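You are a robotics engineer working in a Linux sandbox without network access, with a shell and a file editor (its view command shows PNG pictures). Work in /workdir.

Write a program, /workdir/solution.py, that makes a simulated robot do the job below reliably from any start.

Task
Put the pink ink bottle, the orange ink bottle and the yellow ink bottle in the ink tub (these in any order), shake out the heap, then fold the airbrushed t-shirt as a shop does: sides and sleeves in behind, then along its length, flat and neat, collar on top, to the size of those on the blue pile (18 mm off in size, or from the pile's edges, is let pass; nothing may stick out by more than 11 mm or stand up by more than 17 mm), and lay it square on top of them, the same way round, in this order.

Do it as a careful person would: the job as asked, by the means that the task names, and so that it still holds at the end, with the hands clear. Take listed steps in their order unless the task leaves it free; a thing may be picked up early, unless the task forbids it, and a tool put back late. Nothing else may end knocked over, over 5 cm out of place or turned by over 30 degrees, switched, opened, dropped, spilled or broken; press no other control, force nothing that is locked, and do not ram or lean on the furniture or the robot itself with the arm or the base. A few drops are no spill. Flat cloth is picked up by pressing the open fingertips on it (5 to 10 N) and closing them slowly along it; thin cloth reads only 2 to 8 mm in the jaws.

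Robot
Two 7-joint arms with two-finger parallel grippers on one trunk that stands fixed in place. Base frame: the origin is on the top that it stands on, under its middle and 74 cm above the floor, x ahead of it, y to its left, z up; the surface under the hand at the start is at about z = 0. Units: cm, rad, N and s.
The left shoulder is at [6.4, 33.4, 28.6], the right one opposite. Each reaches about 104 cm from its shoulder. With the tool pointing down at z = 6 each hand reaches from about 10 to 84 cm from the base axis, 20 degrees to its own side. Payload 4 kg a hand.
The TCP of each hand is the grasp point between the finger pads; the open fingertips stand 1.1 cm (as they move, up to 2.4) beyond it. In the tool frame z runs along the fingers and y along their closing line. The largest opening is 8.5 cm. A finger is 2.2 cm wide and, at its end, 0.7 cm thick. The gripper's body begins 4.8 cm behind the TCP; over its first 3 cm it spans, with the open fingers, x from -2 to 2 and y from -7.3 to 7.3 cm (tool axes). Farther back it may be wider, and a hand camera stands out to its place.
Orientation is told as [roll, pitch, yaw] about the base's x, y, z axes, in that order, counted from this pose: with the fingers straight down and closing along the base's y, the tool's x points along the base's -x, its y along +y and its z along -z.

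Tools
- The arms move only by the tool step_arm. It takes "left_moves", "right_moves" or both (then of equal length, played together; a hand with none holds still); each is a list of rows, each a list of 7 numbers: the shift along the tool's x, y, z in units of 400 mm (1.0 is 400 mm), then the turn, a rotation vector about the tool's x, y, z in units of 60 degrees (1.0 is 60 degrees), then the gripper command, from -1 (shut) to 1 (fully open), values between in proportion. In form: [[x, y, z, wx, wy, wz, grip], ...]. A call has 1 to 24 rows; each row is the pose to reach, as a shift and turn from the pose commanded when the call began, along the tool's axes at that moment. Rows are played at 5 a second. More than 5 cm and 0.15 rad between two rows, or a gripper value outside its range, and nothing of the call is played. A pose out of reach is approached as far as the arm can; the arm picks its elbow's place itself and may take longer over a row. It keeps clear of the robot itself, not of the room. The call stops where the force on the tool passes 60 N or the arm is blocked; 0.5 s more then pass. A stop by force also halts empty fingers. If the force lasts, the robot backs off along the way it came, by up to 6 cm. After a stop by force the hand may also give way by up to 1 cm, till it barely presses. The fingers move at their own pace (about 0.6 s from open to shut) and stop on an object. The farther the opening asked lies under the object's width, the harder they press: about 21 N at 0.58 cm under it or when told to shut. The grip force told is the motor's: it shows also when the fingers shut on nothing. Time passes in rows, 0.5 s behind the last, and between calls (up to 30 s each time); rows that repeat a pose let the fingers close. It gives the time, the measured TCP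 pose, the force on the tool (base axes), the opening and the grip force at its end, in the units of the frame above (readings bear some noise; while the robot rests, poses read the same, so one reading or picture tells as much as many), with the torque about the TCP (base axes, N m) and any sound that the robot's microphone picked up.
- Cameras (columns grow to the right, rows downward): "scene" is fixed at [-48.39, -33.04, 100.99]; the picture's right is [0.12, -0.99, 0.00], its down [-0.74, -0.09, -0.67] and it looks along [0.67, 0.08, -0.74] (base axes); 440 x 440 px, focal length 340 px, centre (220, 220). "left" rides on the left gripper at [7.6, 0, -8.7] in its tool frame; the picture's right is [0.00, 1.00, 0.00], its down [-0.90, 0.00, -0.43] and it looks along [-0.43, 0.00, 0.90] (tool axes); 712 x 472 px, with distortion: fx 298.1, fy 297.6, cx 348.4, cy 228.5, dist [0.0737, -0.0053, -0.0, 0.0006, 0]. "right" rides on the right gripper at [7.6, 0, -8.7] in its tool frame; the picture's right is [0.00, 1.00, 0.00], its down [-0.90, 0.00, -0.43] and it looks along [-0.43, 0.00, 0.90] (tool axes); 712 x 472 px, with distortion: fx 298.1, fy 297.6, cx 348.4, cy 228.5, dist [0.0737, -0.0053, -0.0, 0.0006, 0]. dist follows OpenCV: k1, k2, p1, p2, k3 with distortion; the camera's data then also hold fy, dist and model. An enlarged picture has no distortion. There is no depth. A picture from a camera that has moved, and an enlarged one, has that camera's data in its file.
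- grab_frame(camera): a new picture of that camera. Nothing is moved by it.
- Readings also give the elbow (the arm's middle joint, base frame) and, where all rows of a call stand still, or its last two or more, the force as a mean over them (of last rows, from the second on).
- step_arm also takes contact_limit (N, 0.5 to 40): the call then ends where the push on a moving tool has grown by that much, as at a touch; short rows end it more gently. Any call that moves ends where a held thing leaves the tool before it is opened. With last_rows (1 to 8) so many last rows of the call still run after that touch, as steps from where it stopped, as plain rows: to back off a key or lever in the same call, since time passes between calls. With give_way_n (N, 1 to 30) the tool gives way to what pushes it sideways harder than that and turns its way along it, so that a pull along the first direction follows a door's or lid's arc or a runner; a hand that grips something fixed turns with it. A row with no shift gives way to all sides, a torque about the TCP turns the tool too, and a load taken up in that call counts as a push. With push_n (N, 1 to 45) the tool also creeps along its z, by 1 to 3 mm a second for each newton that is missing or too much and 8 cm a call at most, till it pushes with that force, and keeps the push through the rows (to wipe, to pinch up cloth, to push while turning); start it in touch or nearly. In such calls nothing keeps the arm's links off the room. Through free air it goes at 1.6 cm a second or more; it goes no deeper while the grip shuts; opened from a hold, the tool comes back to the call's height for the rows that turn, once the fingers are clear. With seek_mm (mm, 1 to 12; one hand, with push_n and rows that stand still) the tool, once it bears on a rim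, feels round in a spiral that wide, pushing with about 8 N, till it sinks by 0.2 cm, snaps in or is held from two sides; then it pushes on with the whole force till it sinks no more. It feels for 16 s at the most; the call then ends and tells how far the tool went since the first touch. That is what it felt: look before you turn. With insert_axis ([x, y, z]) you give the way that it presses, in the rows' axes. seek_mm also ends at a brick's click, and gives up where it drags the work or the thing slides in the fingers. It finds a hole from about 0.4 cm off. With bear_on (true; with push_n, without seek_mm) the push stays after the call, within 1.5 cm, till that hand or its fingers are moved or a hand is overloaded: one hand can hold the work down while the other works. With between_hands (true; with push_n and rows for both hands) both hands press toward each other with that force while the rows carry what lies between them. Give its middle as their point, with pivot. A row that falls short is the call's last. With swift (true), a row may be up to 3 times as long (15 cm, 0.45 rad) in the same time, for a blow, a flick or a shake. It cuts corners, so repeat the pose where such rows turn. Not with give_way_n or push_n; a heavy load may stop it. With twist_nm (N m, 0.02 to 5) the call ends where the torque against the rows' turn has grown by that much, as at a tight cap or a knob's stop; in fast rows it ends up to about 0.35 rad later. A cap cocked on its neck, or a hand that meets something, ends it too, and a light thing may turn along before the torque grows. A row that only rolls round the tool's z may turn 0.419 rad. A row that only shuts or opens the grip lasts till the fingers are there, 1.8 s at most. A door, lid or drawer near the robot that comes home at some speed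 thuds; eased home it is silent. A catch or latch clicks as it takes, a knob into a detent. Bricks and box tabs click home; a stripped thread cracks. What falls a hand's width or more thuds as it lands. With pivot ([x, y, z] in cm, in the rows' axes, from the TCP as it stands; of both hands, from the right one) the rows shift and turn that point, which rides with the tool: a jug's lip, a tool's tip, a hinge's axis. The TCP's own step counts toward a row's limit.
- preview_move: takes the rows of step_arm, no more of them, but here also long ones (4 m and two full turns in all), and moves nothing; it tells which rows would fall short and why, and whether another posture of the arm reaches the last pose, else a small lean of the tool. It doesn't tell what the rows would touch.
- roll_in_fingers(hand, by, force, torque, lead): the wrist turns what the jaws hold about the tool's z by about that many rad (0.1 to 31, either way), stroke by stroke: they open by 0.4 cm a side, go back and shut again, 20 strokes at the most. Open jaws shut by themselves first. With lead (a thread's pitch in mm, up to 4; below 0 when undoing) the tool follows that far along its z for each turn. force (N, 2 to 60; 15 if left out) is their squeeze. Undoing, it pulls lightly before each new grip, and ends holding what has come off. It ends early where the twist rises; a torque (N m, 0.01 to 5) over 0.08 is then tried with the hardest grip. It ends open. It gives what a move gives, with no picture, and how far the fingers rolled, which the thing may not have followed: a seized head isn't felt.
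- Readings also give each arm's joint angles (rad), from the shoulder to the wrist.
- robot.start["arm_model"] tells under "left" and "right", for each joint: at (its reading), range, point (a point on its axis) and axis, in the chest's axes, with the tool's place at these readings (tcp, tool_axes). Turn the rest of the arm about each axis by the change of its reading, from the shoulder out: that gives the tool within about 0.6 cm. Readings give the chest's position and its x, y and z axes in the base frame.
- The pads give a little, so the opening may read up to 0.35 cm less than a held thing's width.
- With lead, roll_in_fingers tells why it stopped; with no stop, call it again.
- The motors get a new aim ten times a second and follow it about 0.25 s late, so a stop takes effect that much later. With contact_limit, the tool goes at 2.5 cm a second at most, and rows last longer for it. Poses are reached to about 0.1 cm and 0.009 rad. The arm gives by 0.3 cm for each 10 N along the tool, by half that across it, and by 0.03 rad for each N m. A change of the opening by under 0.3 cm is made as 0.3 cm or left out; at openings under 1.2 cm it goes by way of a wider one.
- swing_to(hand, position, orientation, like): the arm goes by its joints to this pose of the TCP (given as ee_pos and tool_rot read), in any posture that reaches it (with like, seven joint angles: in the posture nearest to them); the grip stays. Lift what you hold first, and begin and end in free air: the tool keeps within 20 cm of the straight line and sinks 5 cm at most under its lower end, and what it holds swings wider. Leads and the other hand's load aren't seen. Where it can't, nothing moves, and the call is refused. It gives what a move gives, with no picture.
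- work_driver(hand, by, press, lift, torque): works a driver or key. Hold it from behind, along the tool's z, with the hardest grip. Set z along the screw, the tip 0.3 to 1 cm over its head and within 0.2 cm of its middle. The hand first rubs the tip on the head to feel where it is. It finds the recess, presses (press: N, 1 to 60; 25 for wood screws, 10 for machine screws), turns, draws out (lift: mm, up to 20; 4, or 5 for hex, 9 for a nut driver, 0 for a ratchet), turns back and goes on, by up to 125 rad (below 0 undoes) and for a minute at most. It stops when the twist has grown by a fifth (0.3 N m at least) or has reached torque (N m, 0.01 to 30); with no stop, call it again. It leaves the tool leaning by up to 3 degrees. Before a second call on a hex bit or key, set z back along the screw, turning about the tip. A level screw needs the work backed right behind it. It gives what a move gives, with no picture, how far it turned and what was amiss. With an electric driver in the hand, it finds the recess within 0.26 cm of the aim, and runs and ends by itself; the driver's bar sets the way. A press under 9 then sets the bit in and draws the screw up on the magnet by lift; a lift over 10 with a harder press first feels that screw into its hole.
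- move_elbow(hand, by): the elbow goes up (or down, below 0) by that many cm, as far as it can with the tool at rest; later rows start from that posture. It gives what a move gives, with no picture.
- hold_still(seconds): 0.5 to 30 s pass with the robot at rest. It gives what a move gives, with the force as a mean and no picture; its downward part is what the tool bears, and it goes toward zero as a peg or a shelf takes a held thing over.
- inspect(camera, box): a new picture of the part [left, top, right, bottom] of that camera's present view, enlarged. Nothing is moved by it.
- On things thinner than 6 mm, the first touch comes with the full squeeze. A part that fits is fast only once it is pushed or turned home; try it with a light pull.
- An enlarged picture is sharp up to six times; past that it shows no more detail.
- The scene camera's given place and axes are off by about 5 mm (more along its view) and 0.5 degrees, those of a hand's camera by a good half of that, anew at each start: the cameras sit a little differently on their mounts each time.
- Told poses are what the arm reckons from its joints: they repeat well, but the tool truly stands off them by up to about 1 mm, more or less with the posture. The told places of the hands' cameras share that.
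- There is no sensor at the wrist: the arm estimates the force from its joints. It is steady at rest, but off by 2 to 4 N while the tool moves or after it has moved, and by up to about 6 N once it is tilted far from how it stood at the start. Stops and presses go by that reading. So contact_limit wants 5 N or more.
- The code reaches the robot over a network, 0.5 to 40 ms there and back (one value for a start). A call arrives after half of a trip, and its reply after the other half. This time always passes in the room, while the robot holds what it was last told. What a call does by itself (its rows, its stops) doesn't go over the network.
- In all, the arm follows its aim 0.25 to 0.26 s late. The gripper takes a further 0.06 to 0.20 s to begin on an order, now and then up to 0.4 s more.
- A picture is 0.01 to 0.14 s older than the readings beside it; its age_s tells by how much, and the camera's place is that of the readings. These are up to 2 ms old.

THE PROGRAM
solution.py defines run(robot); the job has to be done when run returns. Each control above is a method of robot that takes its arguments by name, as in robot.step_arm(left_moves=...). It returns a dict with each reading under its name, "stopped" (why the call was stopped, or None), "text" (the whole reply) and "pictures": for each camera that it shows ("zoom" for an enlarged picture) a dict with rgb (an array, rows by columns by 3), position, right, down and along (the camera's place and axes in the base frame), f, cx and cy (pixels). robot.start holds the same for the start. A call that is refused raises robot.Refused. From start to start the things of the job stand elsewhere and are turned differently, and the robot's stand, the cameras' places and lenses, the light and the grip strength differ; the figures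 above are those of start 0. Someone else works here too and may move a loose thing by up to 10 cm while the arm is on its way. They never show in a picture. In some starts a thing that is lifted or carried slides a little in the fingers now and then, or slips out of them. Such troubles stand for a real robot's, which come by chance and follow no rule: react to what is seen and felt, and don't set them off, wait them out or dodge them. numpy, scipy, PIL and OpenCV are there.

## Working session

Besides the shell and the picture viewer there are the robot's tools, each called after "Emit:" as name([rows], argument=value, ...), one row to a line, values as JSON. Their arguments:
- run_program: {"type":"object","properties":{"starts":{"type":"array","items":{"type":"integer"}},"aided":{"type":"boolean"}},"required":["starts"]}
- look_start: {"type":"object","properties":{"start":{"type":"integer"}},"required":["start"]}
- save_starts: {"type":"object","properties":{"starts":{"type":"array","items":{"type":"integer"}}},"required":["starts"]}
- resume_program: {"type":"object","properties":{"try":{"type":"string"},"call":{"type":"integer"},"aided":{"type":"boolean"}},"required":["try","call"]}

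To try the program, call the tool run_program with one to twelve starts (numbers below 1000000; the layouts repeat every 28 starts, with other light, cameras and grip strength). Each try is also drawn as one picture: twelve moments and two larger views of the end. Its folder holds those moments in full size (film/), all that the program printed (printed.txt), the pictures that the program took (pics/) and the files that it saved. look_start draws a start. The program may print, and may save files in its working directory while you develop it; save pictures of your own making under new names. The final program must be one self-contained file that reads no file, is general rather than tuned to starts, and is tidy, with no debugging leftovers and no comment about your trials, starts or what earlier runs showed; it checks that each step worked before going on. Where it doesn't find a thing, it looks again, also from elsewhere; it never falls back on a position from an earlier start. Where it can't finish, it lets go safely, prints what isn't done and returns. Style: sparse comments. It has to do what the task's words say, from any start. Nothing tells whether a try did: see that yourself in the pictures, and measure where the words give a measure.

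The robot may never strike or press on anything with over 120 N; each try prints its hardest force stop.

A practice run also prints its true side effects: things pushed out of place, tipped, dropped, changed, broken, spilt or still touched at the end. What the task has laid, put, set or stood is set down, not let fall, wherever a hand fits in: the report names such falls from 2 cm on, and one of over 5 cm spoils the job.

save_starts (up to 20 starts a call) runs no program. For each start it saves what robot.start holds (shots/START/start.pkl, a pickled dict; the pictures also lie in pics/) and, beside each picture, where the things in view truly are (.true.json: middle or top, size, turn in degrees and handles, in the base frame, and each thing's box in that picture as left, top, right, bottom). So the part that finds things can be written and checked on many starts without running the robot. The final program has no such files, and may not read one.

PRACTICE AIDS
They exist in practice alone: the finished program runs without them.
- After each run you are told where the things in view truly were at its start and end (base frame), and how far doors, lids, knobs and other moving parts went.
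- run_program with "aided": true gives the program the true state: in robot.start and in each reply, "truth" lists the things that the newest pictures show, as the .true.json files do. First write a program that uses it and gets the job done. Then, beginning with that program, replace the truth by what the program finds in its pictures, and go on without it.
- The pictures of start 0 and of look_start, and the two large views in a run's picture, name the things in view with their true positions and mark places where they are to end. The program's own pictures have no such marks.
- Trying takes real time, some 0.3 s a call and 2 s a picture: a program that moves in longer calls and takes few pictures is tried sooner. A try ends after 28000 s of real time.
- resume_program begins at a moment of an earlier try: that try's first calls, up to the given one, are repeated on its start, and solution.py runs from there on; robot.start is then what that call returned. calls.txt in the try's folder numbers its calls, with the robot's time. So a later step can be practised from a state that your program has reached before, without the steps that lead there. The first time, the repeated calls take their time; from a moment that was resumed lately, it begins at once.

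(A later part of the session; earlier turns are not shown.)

```bash
cd /workdir; for s in 36 41 43 46 51; do echo == $s; grep -vE "^## (LOOK|trace)" runs/031_start$s/log.txt | cut -c1-200 | head -120; done | head -330
```

```text
== 36
[1 t=5.3 R=8] step 20  |l [45.91, -2.93, 37.09] F[-0.6, -0.9, 0.8] w8.52 e[20, 15, 64] |r [39.93, -51.08, 31.51] F[-0.5, 1.0, 0.0] w8.52 e[13, -36, 70] 
[2 t=5.3 R=10] grab  {'camera': 'left'} 
[3 t=5.3 R=11] grab  {'camera': 'right'} 
[4 t=11.0 R=29] step 6  |l [24.29, 4.47, 50.05] F[-0.9, -0.1, 1.8] w8.52 e[6, 39, 70] 
[5 t=11.0 R=31] grab  {'camera': 'left'} 
[6 t=15.4 R=41] step 7  |r [18.33, -64.61, 49.91] F[0.2, 1.3, -2.0] w8.52 e[-2, -28, 70] 
[7 t=15.4 R=42] grab  {'camera': 'right'} 
[8 t=19.0 R=50] step 7  |l [33.5, 33.77, 49.97] F[0.5, -1.4, 0.5] w8.52 e[6, 53, 66] 
[9 t=23.6 R=55] swin  {'hand': 'left'} |l [33.45, 33.73, 49.98] F[0.3, -1.0, 0.7] w8.52 e[-3, 33, 70] 
[10 t=25.5 R=57] step 3  |l [37.34, 46.14, 50.05] F[0.5, -0.9, 0.6] w8.52 e[7, 34, 71] 
[11 t=25.5 R=59] grab  {'camera': 'left'} 
[12 t=29.8 R=71] step 10  |l [24.29, 4.31, 49.95] F[-0.9, -0.5, 1.1] w8.52 e[8, 33, 71] 
[13 t=29.8 R=73] grab  {'camera': 'left'} 
## ROOM 13 R=91
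## R=97 call 13 bottle plan 6.4 yellow left 7 [ 28.41 -12.71   7.    -1.11   0.    -0.     6.  ] None
[14 t=40.9 R=108] step 8  |l [28.53, -12.6, 20.09] F[1.0, 1.1, 0.2] w8.52 e[26, 17, 62] 
[15 t=40.9 R=110] grab  {'camera': 'left'} 
[16 t=44.2 R=114] swin  {'hand': 'left'} |l [28.45, -12.69, 20.02] F[0.3, -0.5, 0.6] w8.52 e[17, 13, 64] 
[17 t=45.4 R=115] step 3  |l [28.3, -12.85, 12.06] F[0.2, -0.4, 0.6] w6.0 e[18, 10, 62] 
[18 t=48.1 R=119] step 11 {'contact_limit': 10} |l [28.32, -12.88, 7.0] F[0.2, -1.0, 1.4] w5.96 e[19, 8, 60] 
[19 t=49.6 R=122] step 4  |l [28.34, -12.88, 7.03] F[0.0, -0.9, 1.2] w3.56 e[19, 8, 60] 
[20 t=51.3 R=126] step 6  |l [28.33, -12.88, 20.07] F[-0.5, -0.2, -0.3] w3.56 e[17, 13, 64] 
[21 t=53.0 R=129] step 4  |l [21.07, 2.22, 19.98] F[0.2, 0.4, 0.0] w3.56 e[11, 25, 70] 
[22 t=53.0 R=131] grab  {'camera': 'left'} 
## tub held 22 [18.85  6.05  1.46] [18.87  6.37  1.45] [([19.1, 6.6, 0.4], -96.0)]
[23 t=54.0 R=132] step 1  |l [21.07, 2.26, 17.42] F[0.7, -0.9, 0.2] w3.56 e[12, 24, 69] 
[24 t=57.5 R=137] step 15 {'contact_limit': 8} |l [21.06, 2.19, 10.13] F[0.4, -0.9, 0.5] w3.56 e[15, 19, 67] 
[25 t=59.8 R=141] step 15 {'contact_limit': 6} |l [21.06, 2.18, 7.41] F[-0.4, 0.1, 2.4] w3.56 e[16, 16, 66] STOP stopped in row 9 (left hand): the force on the tool changed by as much as was asked; th
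[26 t=63.1 R=145] step 9  |l [21.07, 2.14, 20.0] F[0.3, -0.8, 0.8] w8.52 e[11, 25, 70] 
[27 t=63.1 R=146] grab  {'camera': 'left'} 
## R=147 call 27 bottle plan 6.308235294117647 orange left 7 [ 17.96 -13.57   7.    -1.01   0.    -0.     6.  ] None
[28 t=66.2 R=151] step 4  |l [17.95, -13.52, 20.08] F[-0.3, -0.2, 0.1] w8.52 e[13, 14, 66] 
[29 t=66.2 R=153] grab  {'camera': 'left'} 
[30 t=68.2 R=155] step 3  |l [17.62, -14.14, 11.95] F[0.2, -1.4, 0.6] w6.0 e[13, 10, 63] 
[31 t=70.7 R=158] step 10 {'contact_limit': 10} |l [17.65, -14.05, 6.98] F[0.3, 0.2, 0.6] w6.0 e[14, 7, 61] 
[32 t=72.4 R=161] step 4  |l [17.66, -14.01, 6.98] F[-0.4, 0.5, 0.6] w3.52 e[14, 7, 61] 
[33 t=74.2 R=164] step 6  |l [17.68, -14.03, 19.96] F[0.6, -1.1, 0.0] w2.44 e[13, 14, 65] 
[34 t=76.2 R=167] step 6  |l [21.74, 9.39, 20.03] F[-0.2, -0.4, -0.1] w2.44 e[9, 30, 71] 
[35 t=76.2 R=168] grab  {'camera': 'left'} 
## tub held 35 [18.85  6.05  1.46] [18.78  6.24  1.47] [([19.1, 6.6, 0.4], -96.0)]
[36 t=77.1 R=170] step 1  |l [21.73, 9.33, 17.43] F[0.3, 0.0, 0.0] w2.44 e[10, 29, 70] 
[37 t=78.8 R=172] step 15 {'contact_limit': 8} |l [21.79, 9.39, 15.74] F[0.6, 0.6, 3.0] w2.44 e[11, 27, 70] STOP stopped in row 6 (left hand): the force on the tool changed by as much as was asked; th
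[38 t=79.6 R=173] step 1  |l [21.76, 9.36, 20.03] F[0.5, -0.4, 0.6] w2.44 e[9, 30, 71] 
[39 t=84.8 R=184] step 5  |l [37.31, 19.78, 25.99] F[-0.1, -0.9, 0.5] w2.4 e[8, 32, 71] 
[40 t=90.2 R=190] step 23  |r [18.26, -1.35, 26.09] F[-0.6, -0.2, -1.2] w8.52 e[0, -36, 70] 
[41 t=90.2 R=191] grab  {'camera': 'right'} 
## tub 41 [18.85  6.05  1.46] [19.14  6.65  1.46] [([19.1, 6.6, 0.4], -96.0)]
[42 t=93.5 R=197] step 7  |r [45.42, -16.23, 26.17] F[-0.8, -0.3, -1.8] w8.52 e[13, -33, 70] 
[43 t=95.4 R=200] step 6  |l [21.3, 2.76, 19.93] F[0.4, -0.8, 0.7] w2.4 e[12, 26, 70] 
[44 t=96.2 R=201] step 1  |l [21.34, 2.72, 17.46] F[-0.1, -0.6, -0.3] w2.4 e[12, 24, 69] 
[45 t=97.9 R=204] step 9 {'contact_limit': 8} |l [21.43, 2.68, 15.68] F[1.0, -0.3, 0.4] w2.4 e[13, 23, 69] STOP stopped in row 6 (left hand): the force on the tool changed by as much as was asked; the
[46 t=98.6 R=205] step 1  |l [21.34, 2.72, 20.04] F[1.5, -0.6, -0.1] w2.4 e[11, 26, 70] 
[47 t=100.8 R=209] step 6  |l [37.27, 19.86, 25.98] F[0.3, -0.2, 0.9] w2.4 e[9, 32, 71] 
[48 t=102.9 R=213] step 7  |r [18.2, -1.31, 26.13] F[0.4, -1.0, -3.5] w8.52 e[0, -36, 70] 
[49 t=102.9 R=215] grab  {'camera': 'right'} 
## tub 49 [19.14  6.65  1.46] [19.18  6.7   1.46] [([19.1, 6.6, 0.4], -96.0)]
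[50 t=105.6 R=221] step 7  |r [45.68, -16.34, 25.96] F[-1.5, -1.9, -2.7] w8.52 e[14, -33, 70] 
[51 t=108.1 R=226] step 6  |l [21.39, 2.96, 20.0] F[1.0, 0.7, 0.7] w2.4 e[11, 26, 70] 
[52 t=109.6 R=229] step 1  |l [21.28, 2.91, 17.5] F[-0.6, -0.5, 0.5] w2.4 e[12, 24, 69] 
[53 t=111.3 R=232] step 9 {'contact_limit': 8} |l [21.41, 2.89, 15.73] F[1.1, 0.2, 1.6] w2.36 e[13, 23, 69] STOP stopped in row 6 (left hand): the force on the tool changed by as much as was asked; th
[54 t=112.0 R=233] step 1  |l [21.28, 2.96, 20.01] F[0.7, -0.2, 0.4] w2.36 e[11, 26, 70] 
[55 t=114.5 R=239] step 6  |l [37.27, 19.81, 25.91] F[1.6, -1.5, 0.9] w2.36 e[9, 32, 71] 
[56 t=117.2 R=244] step 7  |r [18.32, -1.42, 25.9] F[-0.9, -0.9, -2.3] w8.52 e[0, -36, 70] 
[57 t=117.2 R=246] grab  {'camera': 'right'} 
## tub 57 [19.18  6.7   1.46] [19.16  6.71  1.47] [([19.1, 6.6, 0.4], -96.0)]
[58 t=120.6 R=255] step 7  |r [45.52, -16.21, 25.98] F[-1.9, -2.0, -0.9] w8.52 e[13, -33, 70] 
[59 t=123.2 R=261] step 6  |l [21.37, 2.9, 20.05] F[0.2, -0.4, -0.3] w2.36 e[12, 26, 70] 
[60 t=124.7 R=264] step 1  |l [21.25, 2.88, 17.48] F[0.2, -1.1, 0.8] w2.36 e[12, 24, 69] 
[61 t=126.5 R=268] step 9 {'contact_limit': 8} |l [21.36, 2.78, 15.61] F[0.4, -0.8, 1.5] w2.36 e[13, 23, 69] STOP stopped in row 6 (left hand): the force on the tool changed by as much as was asked; t
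[62 t=127.2 R=269] step 1  |l [21.29, 2.92, 20.0] F[0.7, -0.2, -0.2] w2.36 e[11, 26, 70] 
[63 t=129.5 R=276] step 6  |l [37.27, 19.92, 25.83] F[-0.1, -1.1, 0.0] w2.36 e[9, 32, 71] 
[64 t=131.7 R=280] step 7  |r [18.23, -1.3, 26.01] F[0.5, -1.4, -3.9] w8.52 e[1, -36, 70] 
[65 t=131.7 R=282] grab  {'camera': 'right'} 
## tub 65 [19.16  6.71  1.47] [19.19  6.68  1.46] [([19.1, 6.6, 0.4], -96.0)]
## PRINT call 65 Looking for the bottle again: the orange bottle could not be set down
[66 t=132.8 R=285] step 2  |l [37.24, 19.89, 25.85] F[0.1, 0.0, 0.2] w2.36 e[8, 32, 71] 
[67 t=133.8 R=287] step 2  |l [37.24, 19.92, 17.94] F[0.1, -1.6, 0.7] w2.36 e[13, 29, 70] 
[68 t=137.0 R=292] step 22 {'contact_limit': 7} |l [37.21, 19.81, 11.83] F[0.0, -0.5, 1.1] w2.36 e[18, 27, 69] STOP stopped in row 14 (left hand): the force on the tool changed by as much as was asked
[69 t=139.4 R=295] step 6  |l [37.21, 19.86, 19.02] F[-0.2, -0.7, 0.1] w8.52 e[12, 30, 70] 
[70 t=142.7 R=303] step 7  |l [56.91, 43.29, 25.91] F[-0.6, -0.7, 0.2] w8.52 e[21, 37, 68] 
[71 t=144.8 R=306] step 7  |r [38.88, 18.35, 26.07] F[-1.0, 0.7, -1.8] w8.52 e[28, -14, 59] 
[72 t=144.8 R=308] grab  {'camera': 'right'} 
[73 t=148.5 R=314] step 8  |r [29.24, 3.11, 25.9] F[-2.4, -1.8, -2.6] w8.52 e[6, -34, 71] 
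[74 t=148.5 R=315] grab  {'camera': 'right'} 
## BOTTLE 74 orange [37.47 19.33  0.  ] 10.3 [1.8] [([37.4, 19.2, 5.0], -61.0, 0)]
## R=322 call 74 bottle plan 6.4 orange left 7 [37.47 19.33  7.   -0.41  0.   -0.    6.  ] None
[75 t=151.5 R=325] step 7  |l [37.37, 19.29, 20.05] F[-0.6, 0.9, 1.9] w8.52 e[14, 28, 70] 
[76 t=151.5 R=326] grab  {'camera': 'left'} 
[77 t=153.8 R=332] step 5  |l [57.03, 22.73, 25.9] F[-0.1, -0.9, 1.3] w8.52 e[24, 27, 66] 
[78 t=155.2 R=333] step 3  |r [34.12, 10.73, 25.9] F[-0.5, -0.7, -2.5] w8.52 e[17, -26, 68] 
[79 t=155.2 R=334] grab  {'camera': 'right'} 
[80 t=158.5 R=342] step 9  |l [37.34, 46.32, 49.86] F[0.9, -0.7, 0.7] w8.52 e[-5, 41, 68] 
[81 t=161.0 R=343] swin  {'hand': 'left'} |l [37.29, 46.26, 49.98] F[-0.3, 0.3, 1.9] w8.52 e[-7, 36, 69] 
[82 t=163.4 R=345] step 9  |r [28.07, 23.82, 26.0] F[0.2, 0.0, -3.4] w8.52 e[17, -6, 59] 
[83 t=163.4 R=347] grab  {'camera': 'right'} 
## BOTTLE 83 orange [37.51 19.41  0.  ] 10.3 [1.83] [([37.4, 19.2, 5.0], -61.0, 0)]
## R=353 call 83 bottle plan 6.4 orange left 7 [37.51 19.41  7.   -0.41  0.   -0.    6.  ] None
[84 t=166.7 R=358] step 6  |r [18.27, -1.38, 25.99] F[-0.5, 0.0, -3.2] w8.52 e[9, -27, 70] 
[85 t=169.2 R=361] step 9  |l [37.53, 19.47, 19.83] F[0.3, 0.3, 1.8] w8.52 e[15, 30, 70] 
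[86 t=169.2 R=363] grab  {'camera': 'left'} 
[87 t=172.6 R=370] step 7  |l [57.03, 43.34, 25.99] F[-0.6, -0.6, 1.2] w8.52 e[19, 40, 68] 
[88 t=174.7 R=373] step 7  |r [38.94, 18.38, 25.91] F[-1.4, -0.2, -2.1] w8.52 e[26, -14, 60] 
[89 t=174.7 R=374] grab  {'camera': 'right'} 
[90 t=177.1 R=379] step 8  |r [29.24, 3.14, 26.0] F[-1.9, -1.9, -3.2] w8.52 e[6, -34, 71] 
[91 t=177.1 R=380] grab  {'camera': 'right'} 
## BOTTLE 91 orange [37.42 19.25  0.  ] 10.3 [1.83] [([37.4, 19.2, 5.0], -61.0, 0)]
## R=384 call 91 bottle plan 6.4 orange left 7 [37.42 19.25  7.   -0.41  0.   -0.    6.  ] None
[92 t=180.7 R=388] step 7  |l [37.44, 19.35, 19.99] F[0.3, -0.3, 1.6] w8.52 e[15, 31, 70] 
[93 t=180.7 R=389] grab  {'camera': 'left'} 
[94 t=183.0 R=394] step 5  |l [57.01, 22.78, 25.98] F[-0.1, -0.2, 1.2] w8.52 e[25, 30, 66] 
[95 t=184.3 R=396] step 3  |r [34.13, 10.86, 25.98] F[-1.5, 0.6, -2.4] w8.52 e[17, -25, 68] 
[96 t=184.3 R=397] grab  {'camera': 'right'} 
[97 t=187.7 R=403] step 9  |l [37.25, 46.25, 49.97] F[0.2, 1.1, 1.4] w8.52 e[-6, 38, 69] 
[98 t=190.1 R=405] step 9  |r [28.1, 23.87, 26.09] F[-2.5, 1.1, -2.9] w8.52 e[16, -6, 59] 
[99 t=190.1 R=407] grab  {'camera': 'right'} 
## BOTTLE 99 orange [37.42 19.36  0.  ] 10.3 [1.77] [([37.4, 19.2, 5.0], -61.0, 0)]
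## R=411 call 99 bottle plan 6.4 orange left 7 [37.42 19.36  7.   -0.41  0.   -0.    6.  ] None
[100 t=193.9 R=416] step 6  |r [18.3, -1.16, 25.95] F[-0.6, 0.4, -3.9] w8.52 e[9, -27, 70] 
[101 t=196.5 R=418] step 9  |l [37.33, 19.25, 20.01] F[-0.9, -0.1, 1.0] w8.52 e[14, 30, 70] 
[102 t=196.5 R=420] grab  {'camera': 'left'} 
== 41
[1 t=5.0 R=6] step 19  |l [37.82, 56.41, 34.07] F[-2.2, -1.4, 2.8] w8.5 e[13, 38, 70] |r [37.55, 1.72, 30.35] F[1.6, 0.2, -1.1] w8.5 e[14, -18, 67] 
[2 t=5.0 R=8] grab  {'camera': 'left'} 
[3 t=5.0 R=9] grab  {'camera': 'right'} 
[4 t=9.6 R=17] step 6  |r [24.28, -4.48, 50.0] F[0.1, 0.4, 0.6] w8.5 e[5, -42, 70] 
[5 t=9.6 R=18] grab  {'camera': 'right'} 
[6 t=14.0 R=29] step 12  |l [11.75, 66.47, 50.09] F[-0.3, 1.1, 1.1] w8.5 e[-1, 26, 70] 
[7 t=14.0 R=31] grab  {'camera': 'left'} 
[8 t=17.5 R=39] step 4  |r [34.09, -13.83, 38.05] F[0.6, 0.1, -0.5] w8.5 e[12, -55, 64] 
[9 t=22.5 R=44] swin  {'hand': 'right'} |r [34.07, -13.81, 37.99] F[0.3, 0.7, -0.1] w8.5 e[0, -34, 70] 
[10 t=28.1 R=50] step 24  |l [39.17, 10.47, 67.5] F[0.7, 0.7, 1.8] w8.5 e[7, 33, 71] 
[11 t=30.2 R=52] step 8  |l [21.63, -7.04, 71.97] F[0.0, 1.3, 2.0] w8.5 e[11, 32, 70] 
[12 t=30.2 R=53] grab  {'camera': 'left'} 
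[13 t=33.7 R=64] step 4  |l [28.59, 4.89, 62.23] F[-2.0, 1.2, 1.1] w8.5 e[-2, 34, 70] 
[14 t=35.4 R=66] step 5  |l [37.33, 19.84, 49.99] F[-0.6, -0.7, 0.7] w8.5 e[-7, 32, 69] 
[15 t=38.0 R=70] step 10  |r [21.69, 7.02, 72.14] F[0.7, 0.1, 0.0] w8.5 e[11, -31, 70] 
[16 t=38.0 R=72] grab  {'camera': 'right'} 
[17 t=45.5 R=89] step 24  |r [45.62, -49.87, 71.86] F[0.3, 2.9, 1.7] w8.5 e[0, -34, 70] 
[18 t=48.6 R=94] step 12  |l [31.33, -32.32, 37.91] F[-0.3, 0.7, 1.8] w8.5 e[27, 11, 58] 
[19 t=48.6 R=95] grab  {'camera': 'left'} 
## ROOM 19 R=111
## R=113 call 19 bottle plan 6.4 pink left 7 [41.74 23.01  7.   -0.27  0.   -0.    6.  ] None
[20 t=59.0 R=125] step 13  |l [41.68, 22.94, 19.9] F[-0.9, -1.9, 2.7] w8.5 e[18, 33, 69] 
[21 t=59.0 R=127] grab  {'camera': 'left'} 
[22 t=61.6 R=130] step 3  |l [40.98, 22.42, 11.92] F[-0.9, -0.1, 1.7] w6.04 e[23, 32, 67] 
[23 t=64.1 R=134] step 10 {'contact_limit': 10} |l [41.01, 22.36, 6.95] F[-0.2, -0.5, 3.0] w6.04 e[27, 31, 65] 
[24 t=65.8 R=136] step 4  |l [41.03, 22.34, 6.96] F[-0.7, -0.6, 3.0] w3.51 e[27, 31, 65] 
[25 t=67.7 R=139] step 6  |l [41.0, 22.35, 20.01] F[-2.7, -1.4, -1.6] w3.51 e[18, 33, 69] 
[26 t=69.7 R=142] step 5  |l [32.08, 3.24, 19.97] F[-1.3, 0.8, 0.7] w3.51 e[20, 27, 68] 
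[27 t=69.7 R=144] grab  {'camera': 'left'} 
## tub held 27 [30.    7.17  1.45] [30.09  7.12  1.47] [([30.1, 7.1, 0.4], 84.0)]
[28 t=72.0 R=148] swin  {'hand': 'left'} |l [32.08, 3.29, 20.0] F[-0.5, 1.2, 1.9] w3.51 e[16, 23, 68] 
[29 t=72.8 R=149] step 1  |l [32.18, 3.33, 17.51] F[-2.0, 2.4, 2.3] w3.51 e[16, 22, 68] 
[30 t=76.3 R=155] step 15 {'contact_limit': 8} |l [32.23, 3.31, 10.14] F[-0.7, -0.3, 2.3] w3.51 e[20, 19, 66] 
[31 t=78.7 R=160] step 15 {'contact_limit': 6} |l [32.25, 3.3, 7.36] F[-0.5, -0.6, 3.5] w3.51 e[21, 17, 64] STOP stopped in row 9 (left hand): the force on the tool changed by as much as was asked; th
[32 t=81.6 R=163] step 9  |l [32.29, 3.24, 20.04] F[-0.1, -1.4, 1.5] w8.5 e[16, 24, 68] 
[33 t=81.6 R=164] grab  {'camera': 'left'} 
## R=166 call 33 bottle plan 6.4 orange left 7 [31.17 24.24  7.   -0.33  0.   -0.    6.  ] None
[34 t=84.2 R=168] step 5  |l [31.15, 24.28, 19.97] F[-1.3, -2.7, 1.6] w8.5 e[8, 33, 71] 
[35 t=84.2 R=170] grab  {'camera': 'left'} 
[36 t=85.5 R=171] step 3  |l [31.62, 24.17, 11.92] F[-2.1, 0.3, 3.8] w6.01 e[16, 29, 69] 
[37 t=88.1 R=174] step 10 {'contact_limit': 10} |l [31.64, 24.21, 7.03] F[0.8, 0.0, 3.3] w6.01 e[21, 26, 67] 
[38 t=89.8 R=176] step 4  |l [31.65, 24.22, 7.04] F[-0.1, 0.1, 2.8] w3.47 e[21, 26, 67] 
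[39 t=91.5 R=178] step 6  |l [31.58, 24.18, 20.06] F[-1.3, -1.0, 0.6] w3.47 e[8, 32, 71] 
[40 t=93.0 R=181] step 4  |l [27.3, 7.43, 19.99] F[-0.5, 0.0, -0.8] w3.47 e[12, 27, 70] 
[41 t=93.0 R=182] grab  {'camera': 'left'} 
## tub held 41 [30.    7.17  1.45] [30.21  7.12  1.46] [([30.1, 7.1, 0.4], 84.0)]
[42 t=94.0 R=183] step 1  |l [27.38, 7.45, 17.49] F[-1.4, -0.2, 1.0] w3.47 e[13, 26, 69] 
[43 t=97.5 R=187] step 15 {'contact_limit': 8} |l [27.44, 7.46, 10.18] F[-0.8, -1.3, 0.5] w3.47 e[17, 21, 68] 
[44 t=99.9 R=190] step 15 {'contact_limit': 6} |l [27.42, 7.44, 7.43] F[-2.1, -1.1, 4.2] w3.47 e[19, 19, 66] STOP stopped in row 9 (left hand): the force on the tool changed by as much as was asked; t
[45 t=103.0 R=193] step 9  |l [27.48, 7.43, 20.0] F[-1.9, 1.6, 2.0] w8.46 e[12, 27, 70] 
[46 t=103.0 R=194] grab  {'camera': 'left'} 
## R=195 call 46 bottle plan 6.4 yellow right 7 [21.35 20.76  7.    1.29  0.    0.    6.  ] None
[47 t=108.5 R=207] step 6  |l [45.5, 16.18, 37.99] F[-0.5, -0.5, 1.5] w8.46 e[8, 33, 71] 
[48 t=113.1 R=213] step 20  |r [21.18, 20.91, 20.05] F[-0.9, 0.4, -0.5] w8.5 e[26, -9, 57] 
[49 t=113.1 R=214] grab  {'camera': 'right'} 
[50 t=116.1 R=218] swin  {'hand': 'right'} |r [21.28, 20.8, 20.06] F[0.4, 0.2, -1.5] w8.5 e[14, -8, 61] 
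[51 t=117.3 R=220] step 3  |r [21.82, 20.48, 11.91] F[0.4, 0.2, -1.3] w6.04 e[15, -6, 59] 
[52 t=119.8 R=223] step 10 {'contact_limit': 10} |r [21.89, 20.4, 6.98] F[0.4, -0.1, -0.3] w6.04 e[16, -4, 57] 
[53 t=121.5 R=226] step 4  |r [21.89, 20.42, 7.01] F[0.5, -0.1, -0.1] w3.51 e[16, -4, 57] 
[54 t=123.4 R=229] step 6  |r [21.87, 20.46, 20.11] F[0.4, 0.7, -1.0] w3.51 e[14, -8, 61] 
[55 t=125.3 R=235] step 5  |l [48.94, 32.95, 50.09] F[-2.9, -0.8, -0.3] w8.46 e[0, 34, 70] 
[56 t=126.7 R=238] step 4  |r [32.98, 10.4, 20.04] F[0.0, 0.1, -0.6] w3.51 e[18, -14, 64] 
[57 t=126.7 R=239] grab  {'camera': 'right'} 
## tub held 57 [30.    7.17  1.45] [30.01  6.78  1.49] [([30.1, 7.1, 0.4], 84.0)]
[58 t=127.7 R=242] step 1  |r [33.01, 10.44, 17.51] F[1.2, -0.6, -1.4] w3.51 e[18, -13, 63] 
[59 t=131.3 R=248] step 15 {'contact_limit': 8} |r [32.98, 10.41, 10.19] F[0.7, 0.0, -1.9] w3.51 e[20, -10, 61] 
[60 t=133.6 R=252] step 15 {'contact_limit': 6} |r [33.04, 10.44, 7.42] F[0.0, -0.2, 0.0] w3.51 e[21, -9, 60] STOP stopped in row 9 (right hand): the force on the tool changed by as much as was asked;
[61 t=136.4 R=255] step 9  |r [33.02, 10.4, 19.99] F[-0.6, 0.1, -1.4] w8.46 e[18, -14, 64] 
[62 t=136.4 R=257] grab  {'camera': 'right'} 
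[63 t=140.7 R=271] step 6  |r [56.36, 1.36, 25.93] F[-0.7, -0.4, -0.9] w8.46 e[32, -23, 60] 
[64 t=142.4 R=274] step 2  |l [44.7, 27.55, 44.7] F[-2.9, -0.1, 1.3] w8.46 e[-4, 35, 70] 
[65 t=144.1 R=276] swin  {'hand': 'left'} |l [44.8, 27.6, 44.7] F[-1.7, -0.2, 1.4] w8.46 e[-3, 32, 70] 
[66 t=145.1 R=277] step 2  |l [40.31, 22.11, 39.35] F[0.9, 2.2, 1.1] w8.46 e[-6, 32, 69] 
[67 t=146.7 R=279] step 5  |l [29.57, 8.56, 26.04] F[0.0, 0.3, 4.4] w8.46 e[-1, 33, 70] 
[68 t=146.7 R=281] grab  {'camera': 'left'} 
## tub 68 [30.    7.17  1.45] [30.08  7.17  1.47] [([30.1, 7.1, 0.4], 84.0)]
## R=283 call 68 checkpoint bottles
[69 t=172.0 R=416] step 17  |l [25.02, 81.43, 37.92] F[-0.7, 0.5, 1.8] w8.46 e[18, 48, 66] 
[70 t=172.0 R=417] grab  {'camera': 'left'} 
## PILE 70 [32.66 79.77  2.8 ] [23.39 20.67] 0.88 [([32.8, 79.8, 3.1], 73.0, [21.5, 24.4, 2.1]), ([31.8, 79.7, 1.0], 70.0, [21.5, 24.4, 2.1])]
## R=435 call 70 unplanned rate_work_place  the pile cannot be pushed back
## R=443 call 70 unplanned rate_work_place  the pile cannot be pushed back
## R=451 call 70 unplanned rate_work_place  the pile cannot be pushed back
## R=463 call 70 unplanned rate_work_place  the pile cannot be pushed back
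## R=475 call 70 unplanned rate_work_place  the pile cannot be pushed back
## R=482 call 70 unplanned rate_work_place  the pile cannot be pushed back
## R=496 call 70 unplanned rate_work_place  the pile cannot be pushed back
## R=508 call 70 unplanned rate_work_place  the pile cannot be pushed back
## R=524 call 70 unplanned rate_work_place  the pile cannot be pushed back
## R=533 call 70 unplanned rate_work_place  the pile cannot be pushed back
## R=549 call 70 unplanned rate_work_place  the pile cannot be pushed back
## R=559 call 70 unplanned rate_work_place  the pile cannot be pushed back
## R=570 call 70 unplanned rate_work_place  the pile cannot be pushed back
## R=613 call 70 unplanned plan_onto_pile (<<run_path>.Block object at 0x7f37b6ce6890>, False) the shirt cannot be brought to the pile
## R=636 call 70 unplanned plan_onto_pile (<<run_path>.Block object at 0x7f37b6ce6890>, False) the shirt cannot be brought to the pile
## R=639 call 70 unplanned plan_onto_pile (<<run_path>.Block object at 0x7f37b6ce6890>, False) the shirt cannot be brought to the pile
## R=643 call 70 unplanned plan_onto_pile (<<run_path>.Block object at 0x7f37b6ce6890>, False) the shirt cannot be brought to the pile
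## R=643 call 70 unplanned plan_onto_pile (<<run_path>.Block object at 0x7f37b6ce6890>, False) the shirt cannot be brought to the pile
## R=643 call 70 unplanned plan_onto_pile (<<run_path>.Block object at 0x7f37b6ce6890>, False) the shirt lies in the way of the pile
## R=644 call 70 unplanned plan_onto_pile (<<run_path>.Block object at 0x7f37b6ce6890>, False) the shirt cannot be brought to the pile
## R=670 call 70 unplanned plan_onto_pile (<<run_path>.Block object at 0x7f37b6ce6890>, False) the shirt cannot be brought to the pile
## R=670 call 70 unplanned plan_onto_pile (<<run_path>.Block object at 0x7f37b6ce6890>, False) the shirt lies in the way of the pile
## R=670 call 70 goals [([41.5, -14.0, 6.3], -4.8), ([41.5, -38.0, 6.3], -0.2), ([39.5, -18.0, 5.1], -0.3), ([37.5, -16.0, 6.8], -0.4), ([41.5, -30.0, 4.9], -1.1), ([41.5, 28.0, 6.3], -3.4), ([27.5, -
## R=679 call 70 unplanned plan_length_fold (<<run_path>.Block object at 0x7f37b6ce6c10>, False) the hands cannot make that fold
## R=689 call 70 unplanned plan_length_fold (<<run_path>.Block object at 0x7f37b6ce6c10>, False) the hands cannot make that fold
## R=691 call 70 unplanned plan_length_fold (<<run_path>.Block object at 0x7f37b6ce6c10>, False) the hands cannot make that fold
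## R=699 call 70 unplanned plan_length_fold (<<run_path>.Block object at 0x7f37b6ce6c10>, False) the hands cannot make that fold
## R=701 call 70 unplanned plan_length_fold (<<run_path>.Block object at 0x7f37b6ce6c10>, False) the hands cannot make that fold
## R=702 call 70 unplanned plan_length_fold (<<run_path>.Block object at 0x7f37b6ce6c10>, False) the hands cannot make that fold
## R=702 call 70 unplanned plan_length_fold (<<run_path>.Block object at 0x7f37b6ce6c10>, False) the hands cannot make that fold
## R=705 call 70 unplanned plan_length_fold (<<run_path>.Block object at 0x7f37b6ce6c10>, False) the hands cannot make that fold
## R=705 call 70 unplanned plan_length_fold (<<run_path>.Block object at 0x7f37b6ce6c10>, False) the hands cannot make that fold
## R=707 call 70 unplanned plan_length_fold (<<run_path>.Block object at 0x7f37b6ce6c10>, False) the hands cannot make that fold
## R=709 call 70 unplanned plan_length_fold (<<run_path>.Block object at 0x7f37b6ce6c10>, False) the hands cannot make that fold
## R=710 call 70 unplanned plan_length_fold (<<run_path>.Block object at 0x7f37b6ce6c10>, False) the hands cannot make that fold
## R=712 call 70 unplanned plan_length_fold (<<run_path>.Block object at 0x7f37b6ce6c10>, False) the hands cannot make that fold
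## R=713 call 70 unplanned plan_length_fold (<<run_path>.Block object at 0x7f37b6ce6c10>, False) the hands cannot make that fold
## R=713 call 70 unplanned plan_length_fold (<<run_path>.Block object at 0x7f37b6ce6c10>, False) the hands cannot make that fold
## R=713 call 70 unplanned plan_length_fold (<<run_path>.Block object at 0x7f37b6ce6c10>, False) the hands cannot make that fold
## R=714 call 70 unplanned plan_length_fold (<<run_path>.Block object at 0x7f37b6ce6c10>, False) the hands cannot make that fold
== 43
[1 t=5.2 R=7] step 20  |l [35.56, 49.59, 35.56] F[-1.1, 0.3, 0.5] w8.51 e[8, 34, 71] |r [37.51, 2.59, 35.82] F[-0.5, -0.2, -0.7] w8.51 e[14, -18, 67] 
[2 t=5.2 R=9] grab  {'camera': 'left'} 
[3 t=5.2 R=11] grab  {'camera': 'right'} 
[4 t=10.0 R=28] step 6  |l [33.96, 52.15, 49.98] F[0.4, -0.3, -0.7] w8.51 e[7, 34, 71] 
[5 t=10.0 R=29] grab  {'camera': 'left'} 
[6 t=13.6 R=38] step 8  |r [34.07, -13.84, 50.02] F[0.9, 0.2, -0.5] w8.51 e[7, -32, 71] 
[7 t=13.6 R=40] grab  {'camera': 'right'} 
[8 t=17.3 R=46] step 9  |l [-1.85, 66.03, 49.92] F[2.6, -2.0, -0.5] w8.51 e[6, 34, 71] 
[9 t=17.3 R=47] grab  {'camera': 'left'} 
[10 t=24.4 R=59] step 24  |l [15.94, 1.31, 52.94] F[1.8, 1.0, 1.4] w8.51 e[1, 36, 70] 
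[11 t=25.3 R=61] step 2  |l [11.89, -0.55, 49.95] F[0.1, 0.9, 0.1] w8.51 e[-3, 38, 69] 
[12 t=25.3 R=62] grab  {'camera': 'left'} 
[13 t=30.6 R=77] step 12  |r [65.67, -45.16, 26.14] F[0.2, 0.5, 1.1] w8.51 e[37, -36, 58] 
[14 t=34.1 R=82] swin  {'hand': 'right'} |r [65.72, -45.08, 26.07] F[0.4, -0.7, 1.4] w8.51 e[32, -45, 60] 
[15 t=37.0 R=86] step 8  |l [-7.72, -26.3, 50.12] F[0.9, -1.7, -0.1] w8.51 e[14, 10, 63] 
[16 t=37.0 R=88] grab  {'camera': 'left'} 
## ROOM 16 R=104
## R=107 call 16 bottle plan 6.4 pink left 7 [41.89 19.22  7.   -0.37  0.   -0.    6.  ] None
[17 t=48.0 R=120] step 17  |l [41.81, 19.14, 19.91] F[0.2, -1.0, -0.2] w8.51 e[20, 34, 68] 
[18 t=48.0 R=122] grab  {'camera': 'left'} 
[19 t=51.0 R=126] swin  {'hand': 'left'} |l [41.82, 19.17, 19.99] F[-1.3, 0.1, -0.2] w8.51 e[18, 29, 69] 
[20 t=52.1 R=127] step 3  |l [42.18, 18.49, 11.9] F[0.1, 0.6, 0.4] w6.04 e[23, 27, 66] 
[21 t=54.6 R=130] step 10 {'contact_limit': 10} |l [42.13, 18.51, 6.97] F[0.2, 0.1, 1.3] w6.04 e[27, 25, 64] 
[22 t=56.3 R=133] step 4  |l [42.12, 18.52, 6.98] F[0.4, -0.3, 1.7] w3.48 e[27, 25, 64] 
[23 t=58.0 R=136] step 6  |l [42.09, 18.49, 20.08] F[0.5, 0.4, -1.6] w3.48 e[18, 29, 69] 
[24 t=59.6 R=139] step 4  |l [34.52, 3.99, 19.94] F[0.6, 1.0, -0.9] w3.48 e[18, 24, 68] 
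[25 t=59.6 R=140] grab  {'camera': 'left'} 
## tub held 25 [32.07  7.76  1.54] [32.16  7.11  1.53] [([32.2, 7.7, 0.4], 88.0)]
[26 t=60.5 R=142] step 1  |l [34.62, 4.01, 17.46] F[0.0, -0.3, -0.6] w3.48 e[19, 24, 68] 
[27 t=64.1 R=149] step 15 {'contact_limit': 8} |l [34.62, 4.1, 10.18] F[0.2, -1.0, 1.0] w3.44 e[22, 20, 65] 
[28 t=66.5 R=153] step 15 {'contact_limit': 6} |l [34.63, 4.07, 7.42] F[-1.0, 0.5, 1.7] w3.44 e[24, 19, 64] STOP stopped in row 9 (left hand): the force on the tool changed by as much as was asked; th
[29 t=69.4 R=157] step 9  |l [34.67, 4.08, 19.99] F[0.2, -1.1, -0.5] w8.51 e[18, 25, 68] 
[30 t=69.4 R=158] grab  {'camera': 'left'} 
## R=160 call 30 bottle plan 6.4 orange left 7 [32.06 23.26  7.   -0.36  0.   -0.    6.  ] None
[31 t=72.0 R=162] step 5  |l [32.09, 23.24, 19.98] F[-0.1, -0.7, 0.3] w8.51 e[9, 32, 71] 
[32 t=72.0 R=164] grab  {'camera': 'left'} 
[33 t=73.2 R=165] step 3  |l [32.44, 23.18, 12.02] F[-0.7, -0.1, 0.3] w6.04 e[17, 30, 69] 
[34 t=76.0 R=168] step 11 {'contact_limit': 10} |l [32.45, 23.09, 7.0] F[-0.7, 0.4, 0.3] w6.04 e[22, 28, 67] 
[35 t=77.7 R=170] step 4  |l [32.44, 23.08, 7.01] F[-0.6, 0.1, 1.1] w3.55 e[22, 28, 67] 
[36 t=79.4 R=172] step 6  |l [32.4, 23.12, 20.03] F[-0.1, 0.2, -2.4] w3.55 e[10, 32, 70] 
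[37 t=81.8 R=175] step 4  |l [29.57, 7.87, 20.06] F[0.2, 0.7, -1.2] w3.48 e[14, 28, 70] 
[38 t=81.8 R=176] grab  {'camera': 'left'} 
## tub held 38 [32.07  7.76  1.54] [32.09  7.18  1.54] [([32.2, 7.7, 0.4], 88.0)]
[39 t=83.4 R=178] step 1  |l [29.53, 7.8, 17.52] F[-1.1, 0.4, -0.2] w3.48 e[16, 27, 69] 
[40 t=87.0 R=182] step 15 {'contact_limit': 8} |l [29.54, 7.78, 10.2] F[0.4, -1.2, 0.1] w3.48 e[20, 23, 67] 
[41 t=89.3 R=185] step 15 {'contact_limit': 6} |l [29.53, 7.83, 7.43] F[-0.8, -0.1, 3.0] w3.48 e[22, 21, 66] STOP stopped in row 9 (left hand): the force on the tool changed by as much as was asked; t
[42 t=92.2 R=188] step 9  |l [29.51, 7.79, 19.94] F[-0.2, -1.7, 0.1] w8.51 e[14, 28, 70] 
[43 t=92.2 R=189] grab  {'camera': 'left'} 
## R=190 call 43 bottle plan 6.4 yellow right 7 [22.11 18.67  7.    1.27  0.    0.    6.  ] None
[44 t=97.4 R=204] step 7  |l [48.13, 24.58, 38.05] F[-1.2, -0.9, 0.5] w8.51 e[6, 34, 71] 
[45 t=101.4 R=209] step 17  |r [22.05, 18.76, 20.0] F[1.0, 0.0, 0.9] w8.51 e[19, -11, 62] 
[46 t=101.4 R=210] grab  {'camera': 'right'} 
[47 t=103.2 R=212] swin  {'hand': 'right'} |r [22.08, 18.74, 19.95] F[0.0, -0.1, 0.5] w8.51 e[14, -9, 63] 
[48 t=104.4 R=214] step 3  |r [22.2, 19.74, 12.01] F[0.1, -0.2, 2.6] w6.04 e[15, -6, 59] 
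[49 t=107.1 R=218] step 11 {'contact_limit': 10} |r [22.21, 19.83, 7.03] F[0.7, 0.1, 2.9] w6.04 e[16, -4, 57] 
[50 t=108.8 R=221] step 4  |r [22.22, 19.82, 7.03] F[0.6, 0.2, 2.8] w3.48 e[16, -4, 57] 
[51 t=110.6 R=224] step 6  |r [22.23, 19.79, 20.0] F[1.6, 0.4, -1.1] w3.48 e[15, -9, 62] 
[52 t=112.0 R=228] step 4  |r [34.75, 11.29, 20.06] F[1.0, -0.3, -0.4] w3.48 e[19, -13, 63] 
[53 t=112.0 R=229] grab  {'camera': 'right'} 
## tub held 53 [32.07  7.76  1.54] [32.19  8.27  1.57] [([32.2, 7.7, 0.4], 88.0)]
[54 t=113.0 R=232] step 1  |r [34.8, 11.27, 17.59] F[0.7, -0.9, 0.9] w3.48 e[19, -12, 63] 
[55 t=116.5 R=239] step 15 {'contact_limit': 8} |r [34.77, 11.23, 10.21] F[-0.3, -0.7, -0.6] w3.48 e[21, -10, 60] 
[56 t=118.8 R=244] step 15 {'contact_limit': 6} |r [34.81, 11.28, 7.44] F[2.2, -0.1, 0.7] w3.48 e[22, -9, 59] STOP stopped in row 9 (right hand): the force on the tool changed by as much as was asked;
[57 t=121.8 R=247] step 9  |r [34.76, 11.26, 19.96] F[1.1, -1.0, -0.5] w8.47 e[19, -13, 63] 
[58 t=121.8 R=248] grab  {'camera': 'right'} 
[59 t=124.9 R=261] step 3  |r [29.14, 3.19, 26.04] F[0.5, -0.7, 0.6] w8.47 e[8, -30, 71] 
[60 t=124.9 R=262] grab  {'camera': 'right'} 
## tub 60 [32.07  7.76  1.54] [32.18  8.11  1.53] [([32.2, 7.7, 0.4], 88.0)]
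## R=263 call 60 checkpoint bottles
[61 t=150.5 R=406] step 20  |l [42.28, 70.27, 38.15] F[1.6, -1.5, -0.4] w8.51 e[26, 38, 65] 
[62 t=150.5 R=407] grab  {'camera': 'left'} 
## PILE 62 [40.03 79.67  3.14] [23. 21.] 0.89 [([40.2, 79.0, 3.1], 92.0, [21.5, 24.4, 2.1]), ([39.3, 78.5, 1.0], 90.0, [21.5, 24.4, 2.1])]
## R=428 call 62 unplanned rate_work_place  the pile cannot be pushed back
## R=435 call 62 unplanned rate_work_place  the pile cannot be pushed back
## R=453 call 62 unplanned rate_work_place  the pile cannot be pushed back
## R=465 call 62 unplanned rate_work_place  the pile cannot be pushed back
## R=472 call 62 unplanned rate_work_place  the pile cannot be pushed back
## R=478 call 62 unplanned rate_work_place  the pile cannot be pushed back
## R=486 call 62 unplanned rate_work_place  the pile cannot be pushed back
## R=564 call 62 unplanned plan_onto_pile (<<run_path>.Block object at 0x7f16a721e7b0>, False) the shirt cannot be brought to the pile
## R=565 call 62 unplanned plan_onto_pile (<<run_path>.Block object at 0x7f16a721e7b0>, False) the shirt cannot be brought to the pile
## R=568 call 62 unplanned plan_onto_pile (<<run_path>.Block object at 0x7f16a721e7b0>, False) the shirt cannot be brought to the pile
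## R=573 call 62 unplanned plan_onto_pile (<<run_path>.Block object at 0x7f16a721e7b0>, False) the shirt cannot be brought to the pile
## R=573 call 62 unplanned plan_onto_pile (<<run_path>.Block object at 0x7f16a721e7b0>, False) the shirt cannot be brought to the pile
## R=577 call 62 unplanned plan_onto_pile (<<run_path>.Block object at 0x7f16a721e7b0>, False) the shirt cannot be brought to the pile
## R=577 call 62 unplanned plan_onto_pile (<<run_path>.Block object at 0x7f16a721e7b0>, False) the shirt cannot be brought to the pile
## R=606 call 62 unplanned plan_onto_pile (<<run_path>.Block object at 0x7f16a721e7b0>, False) the shirt cannot be brought to the pile
```

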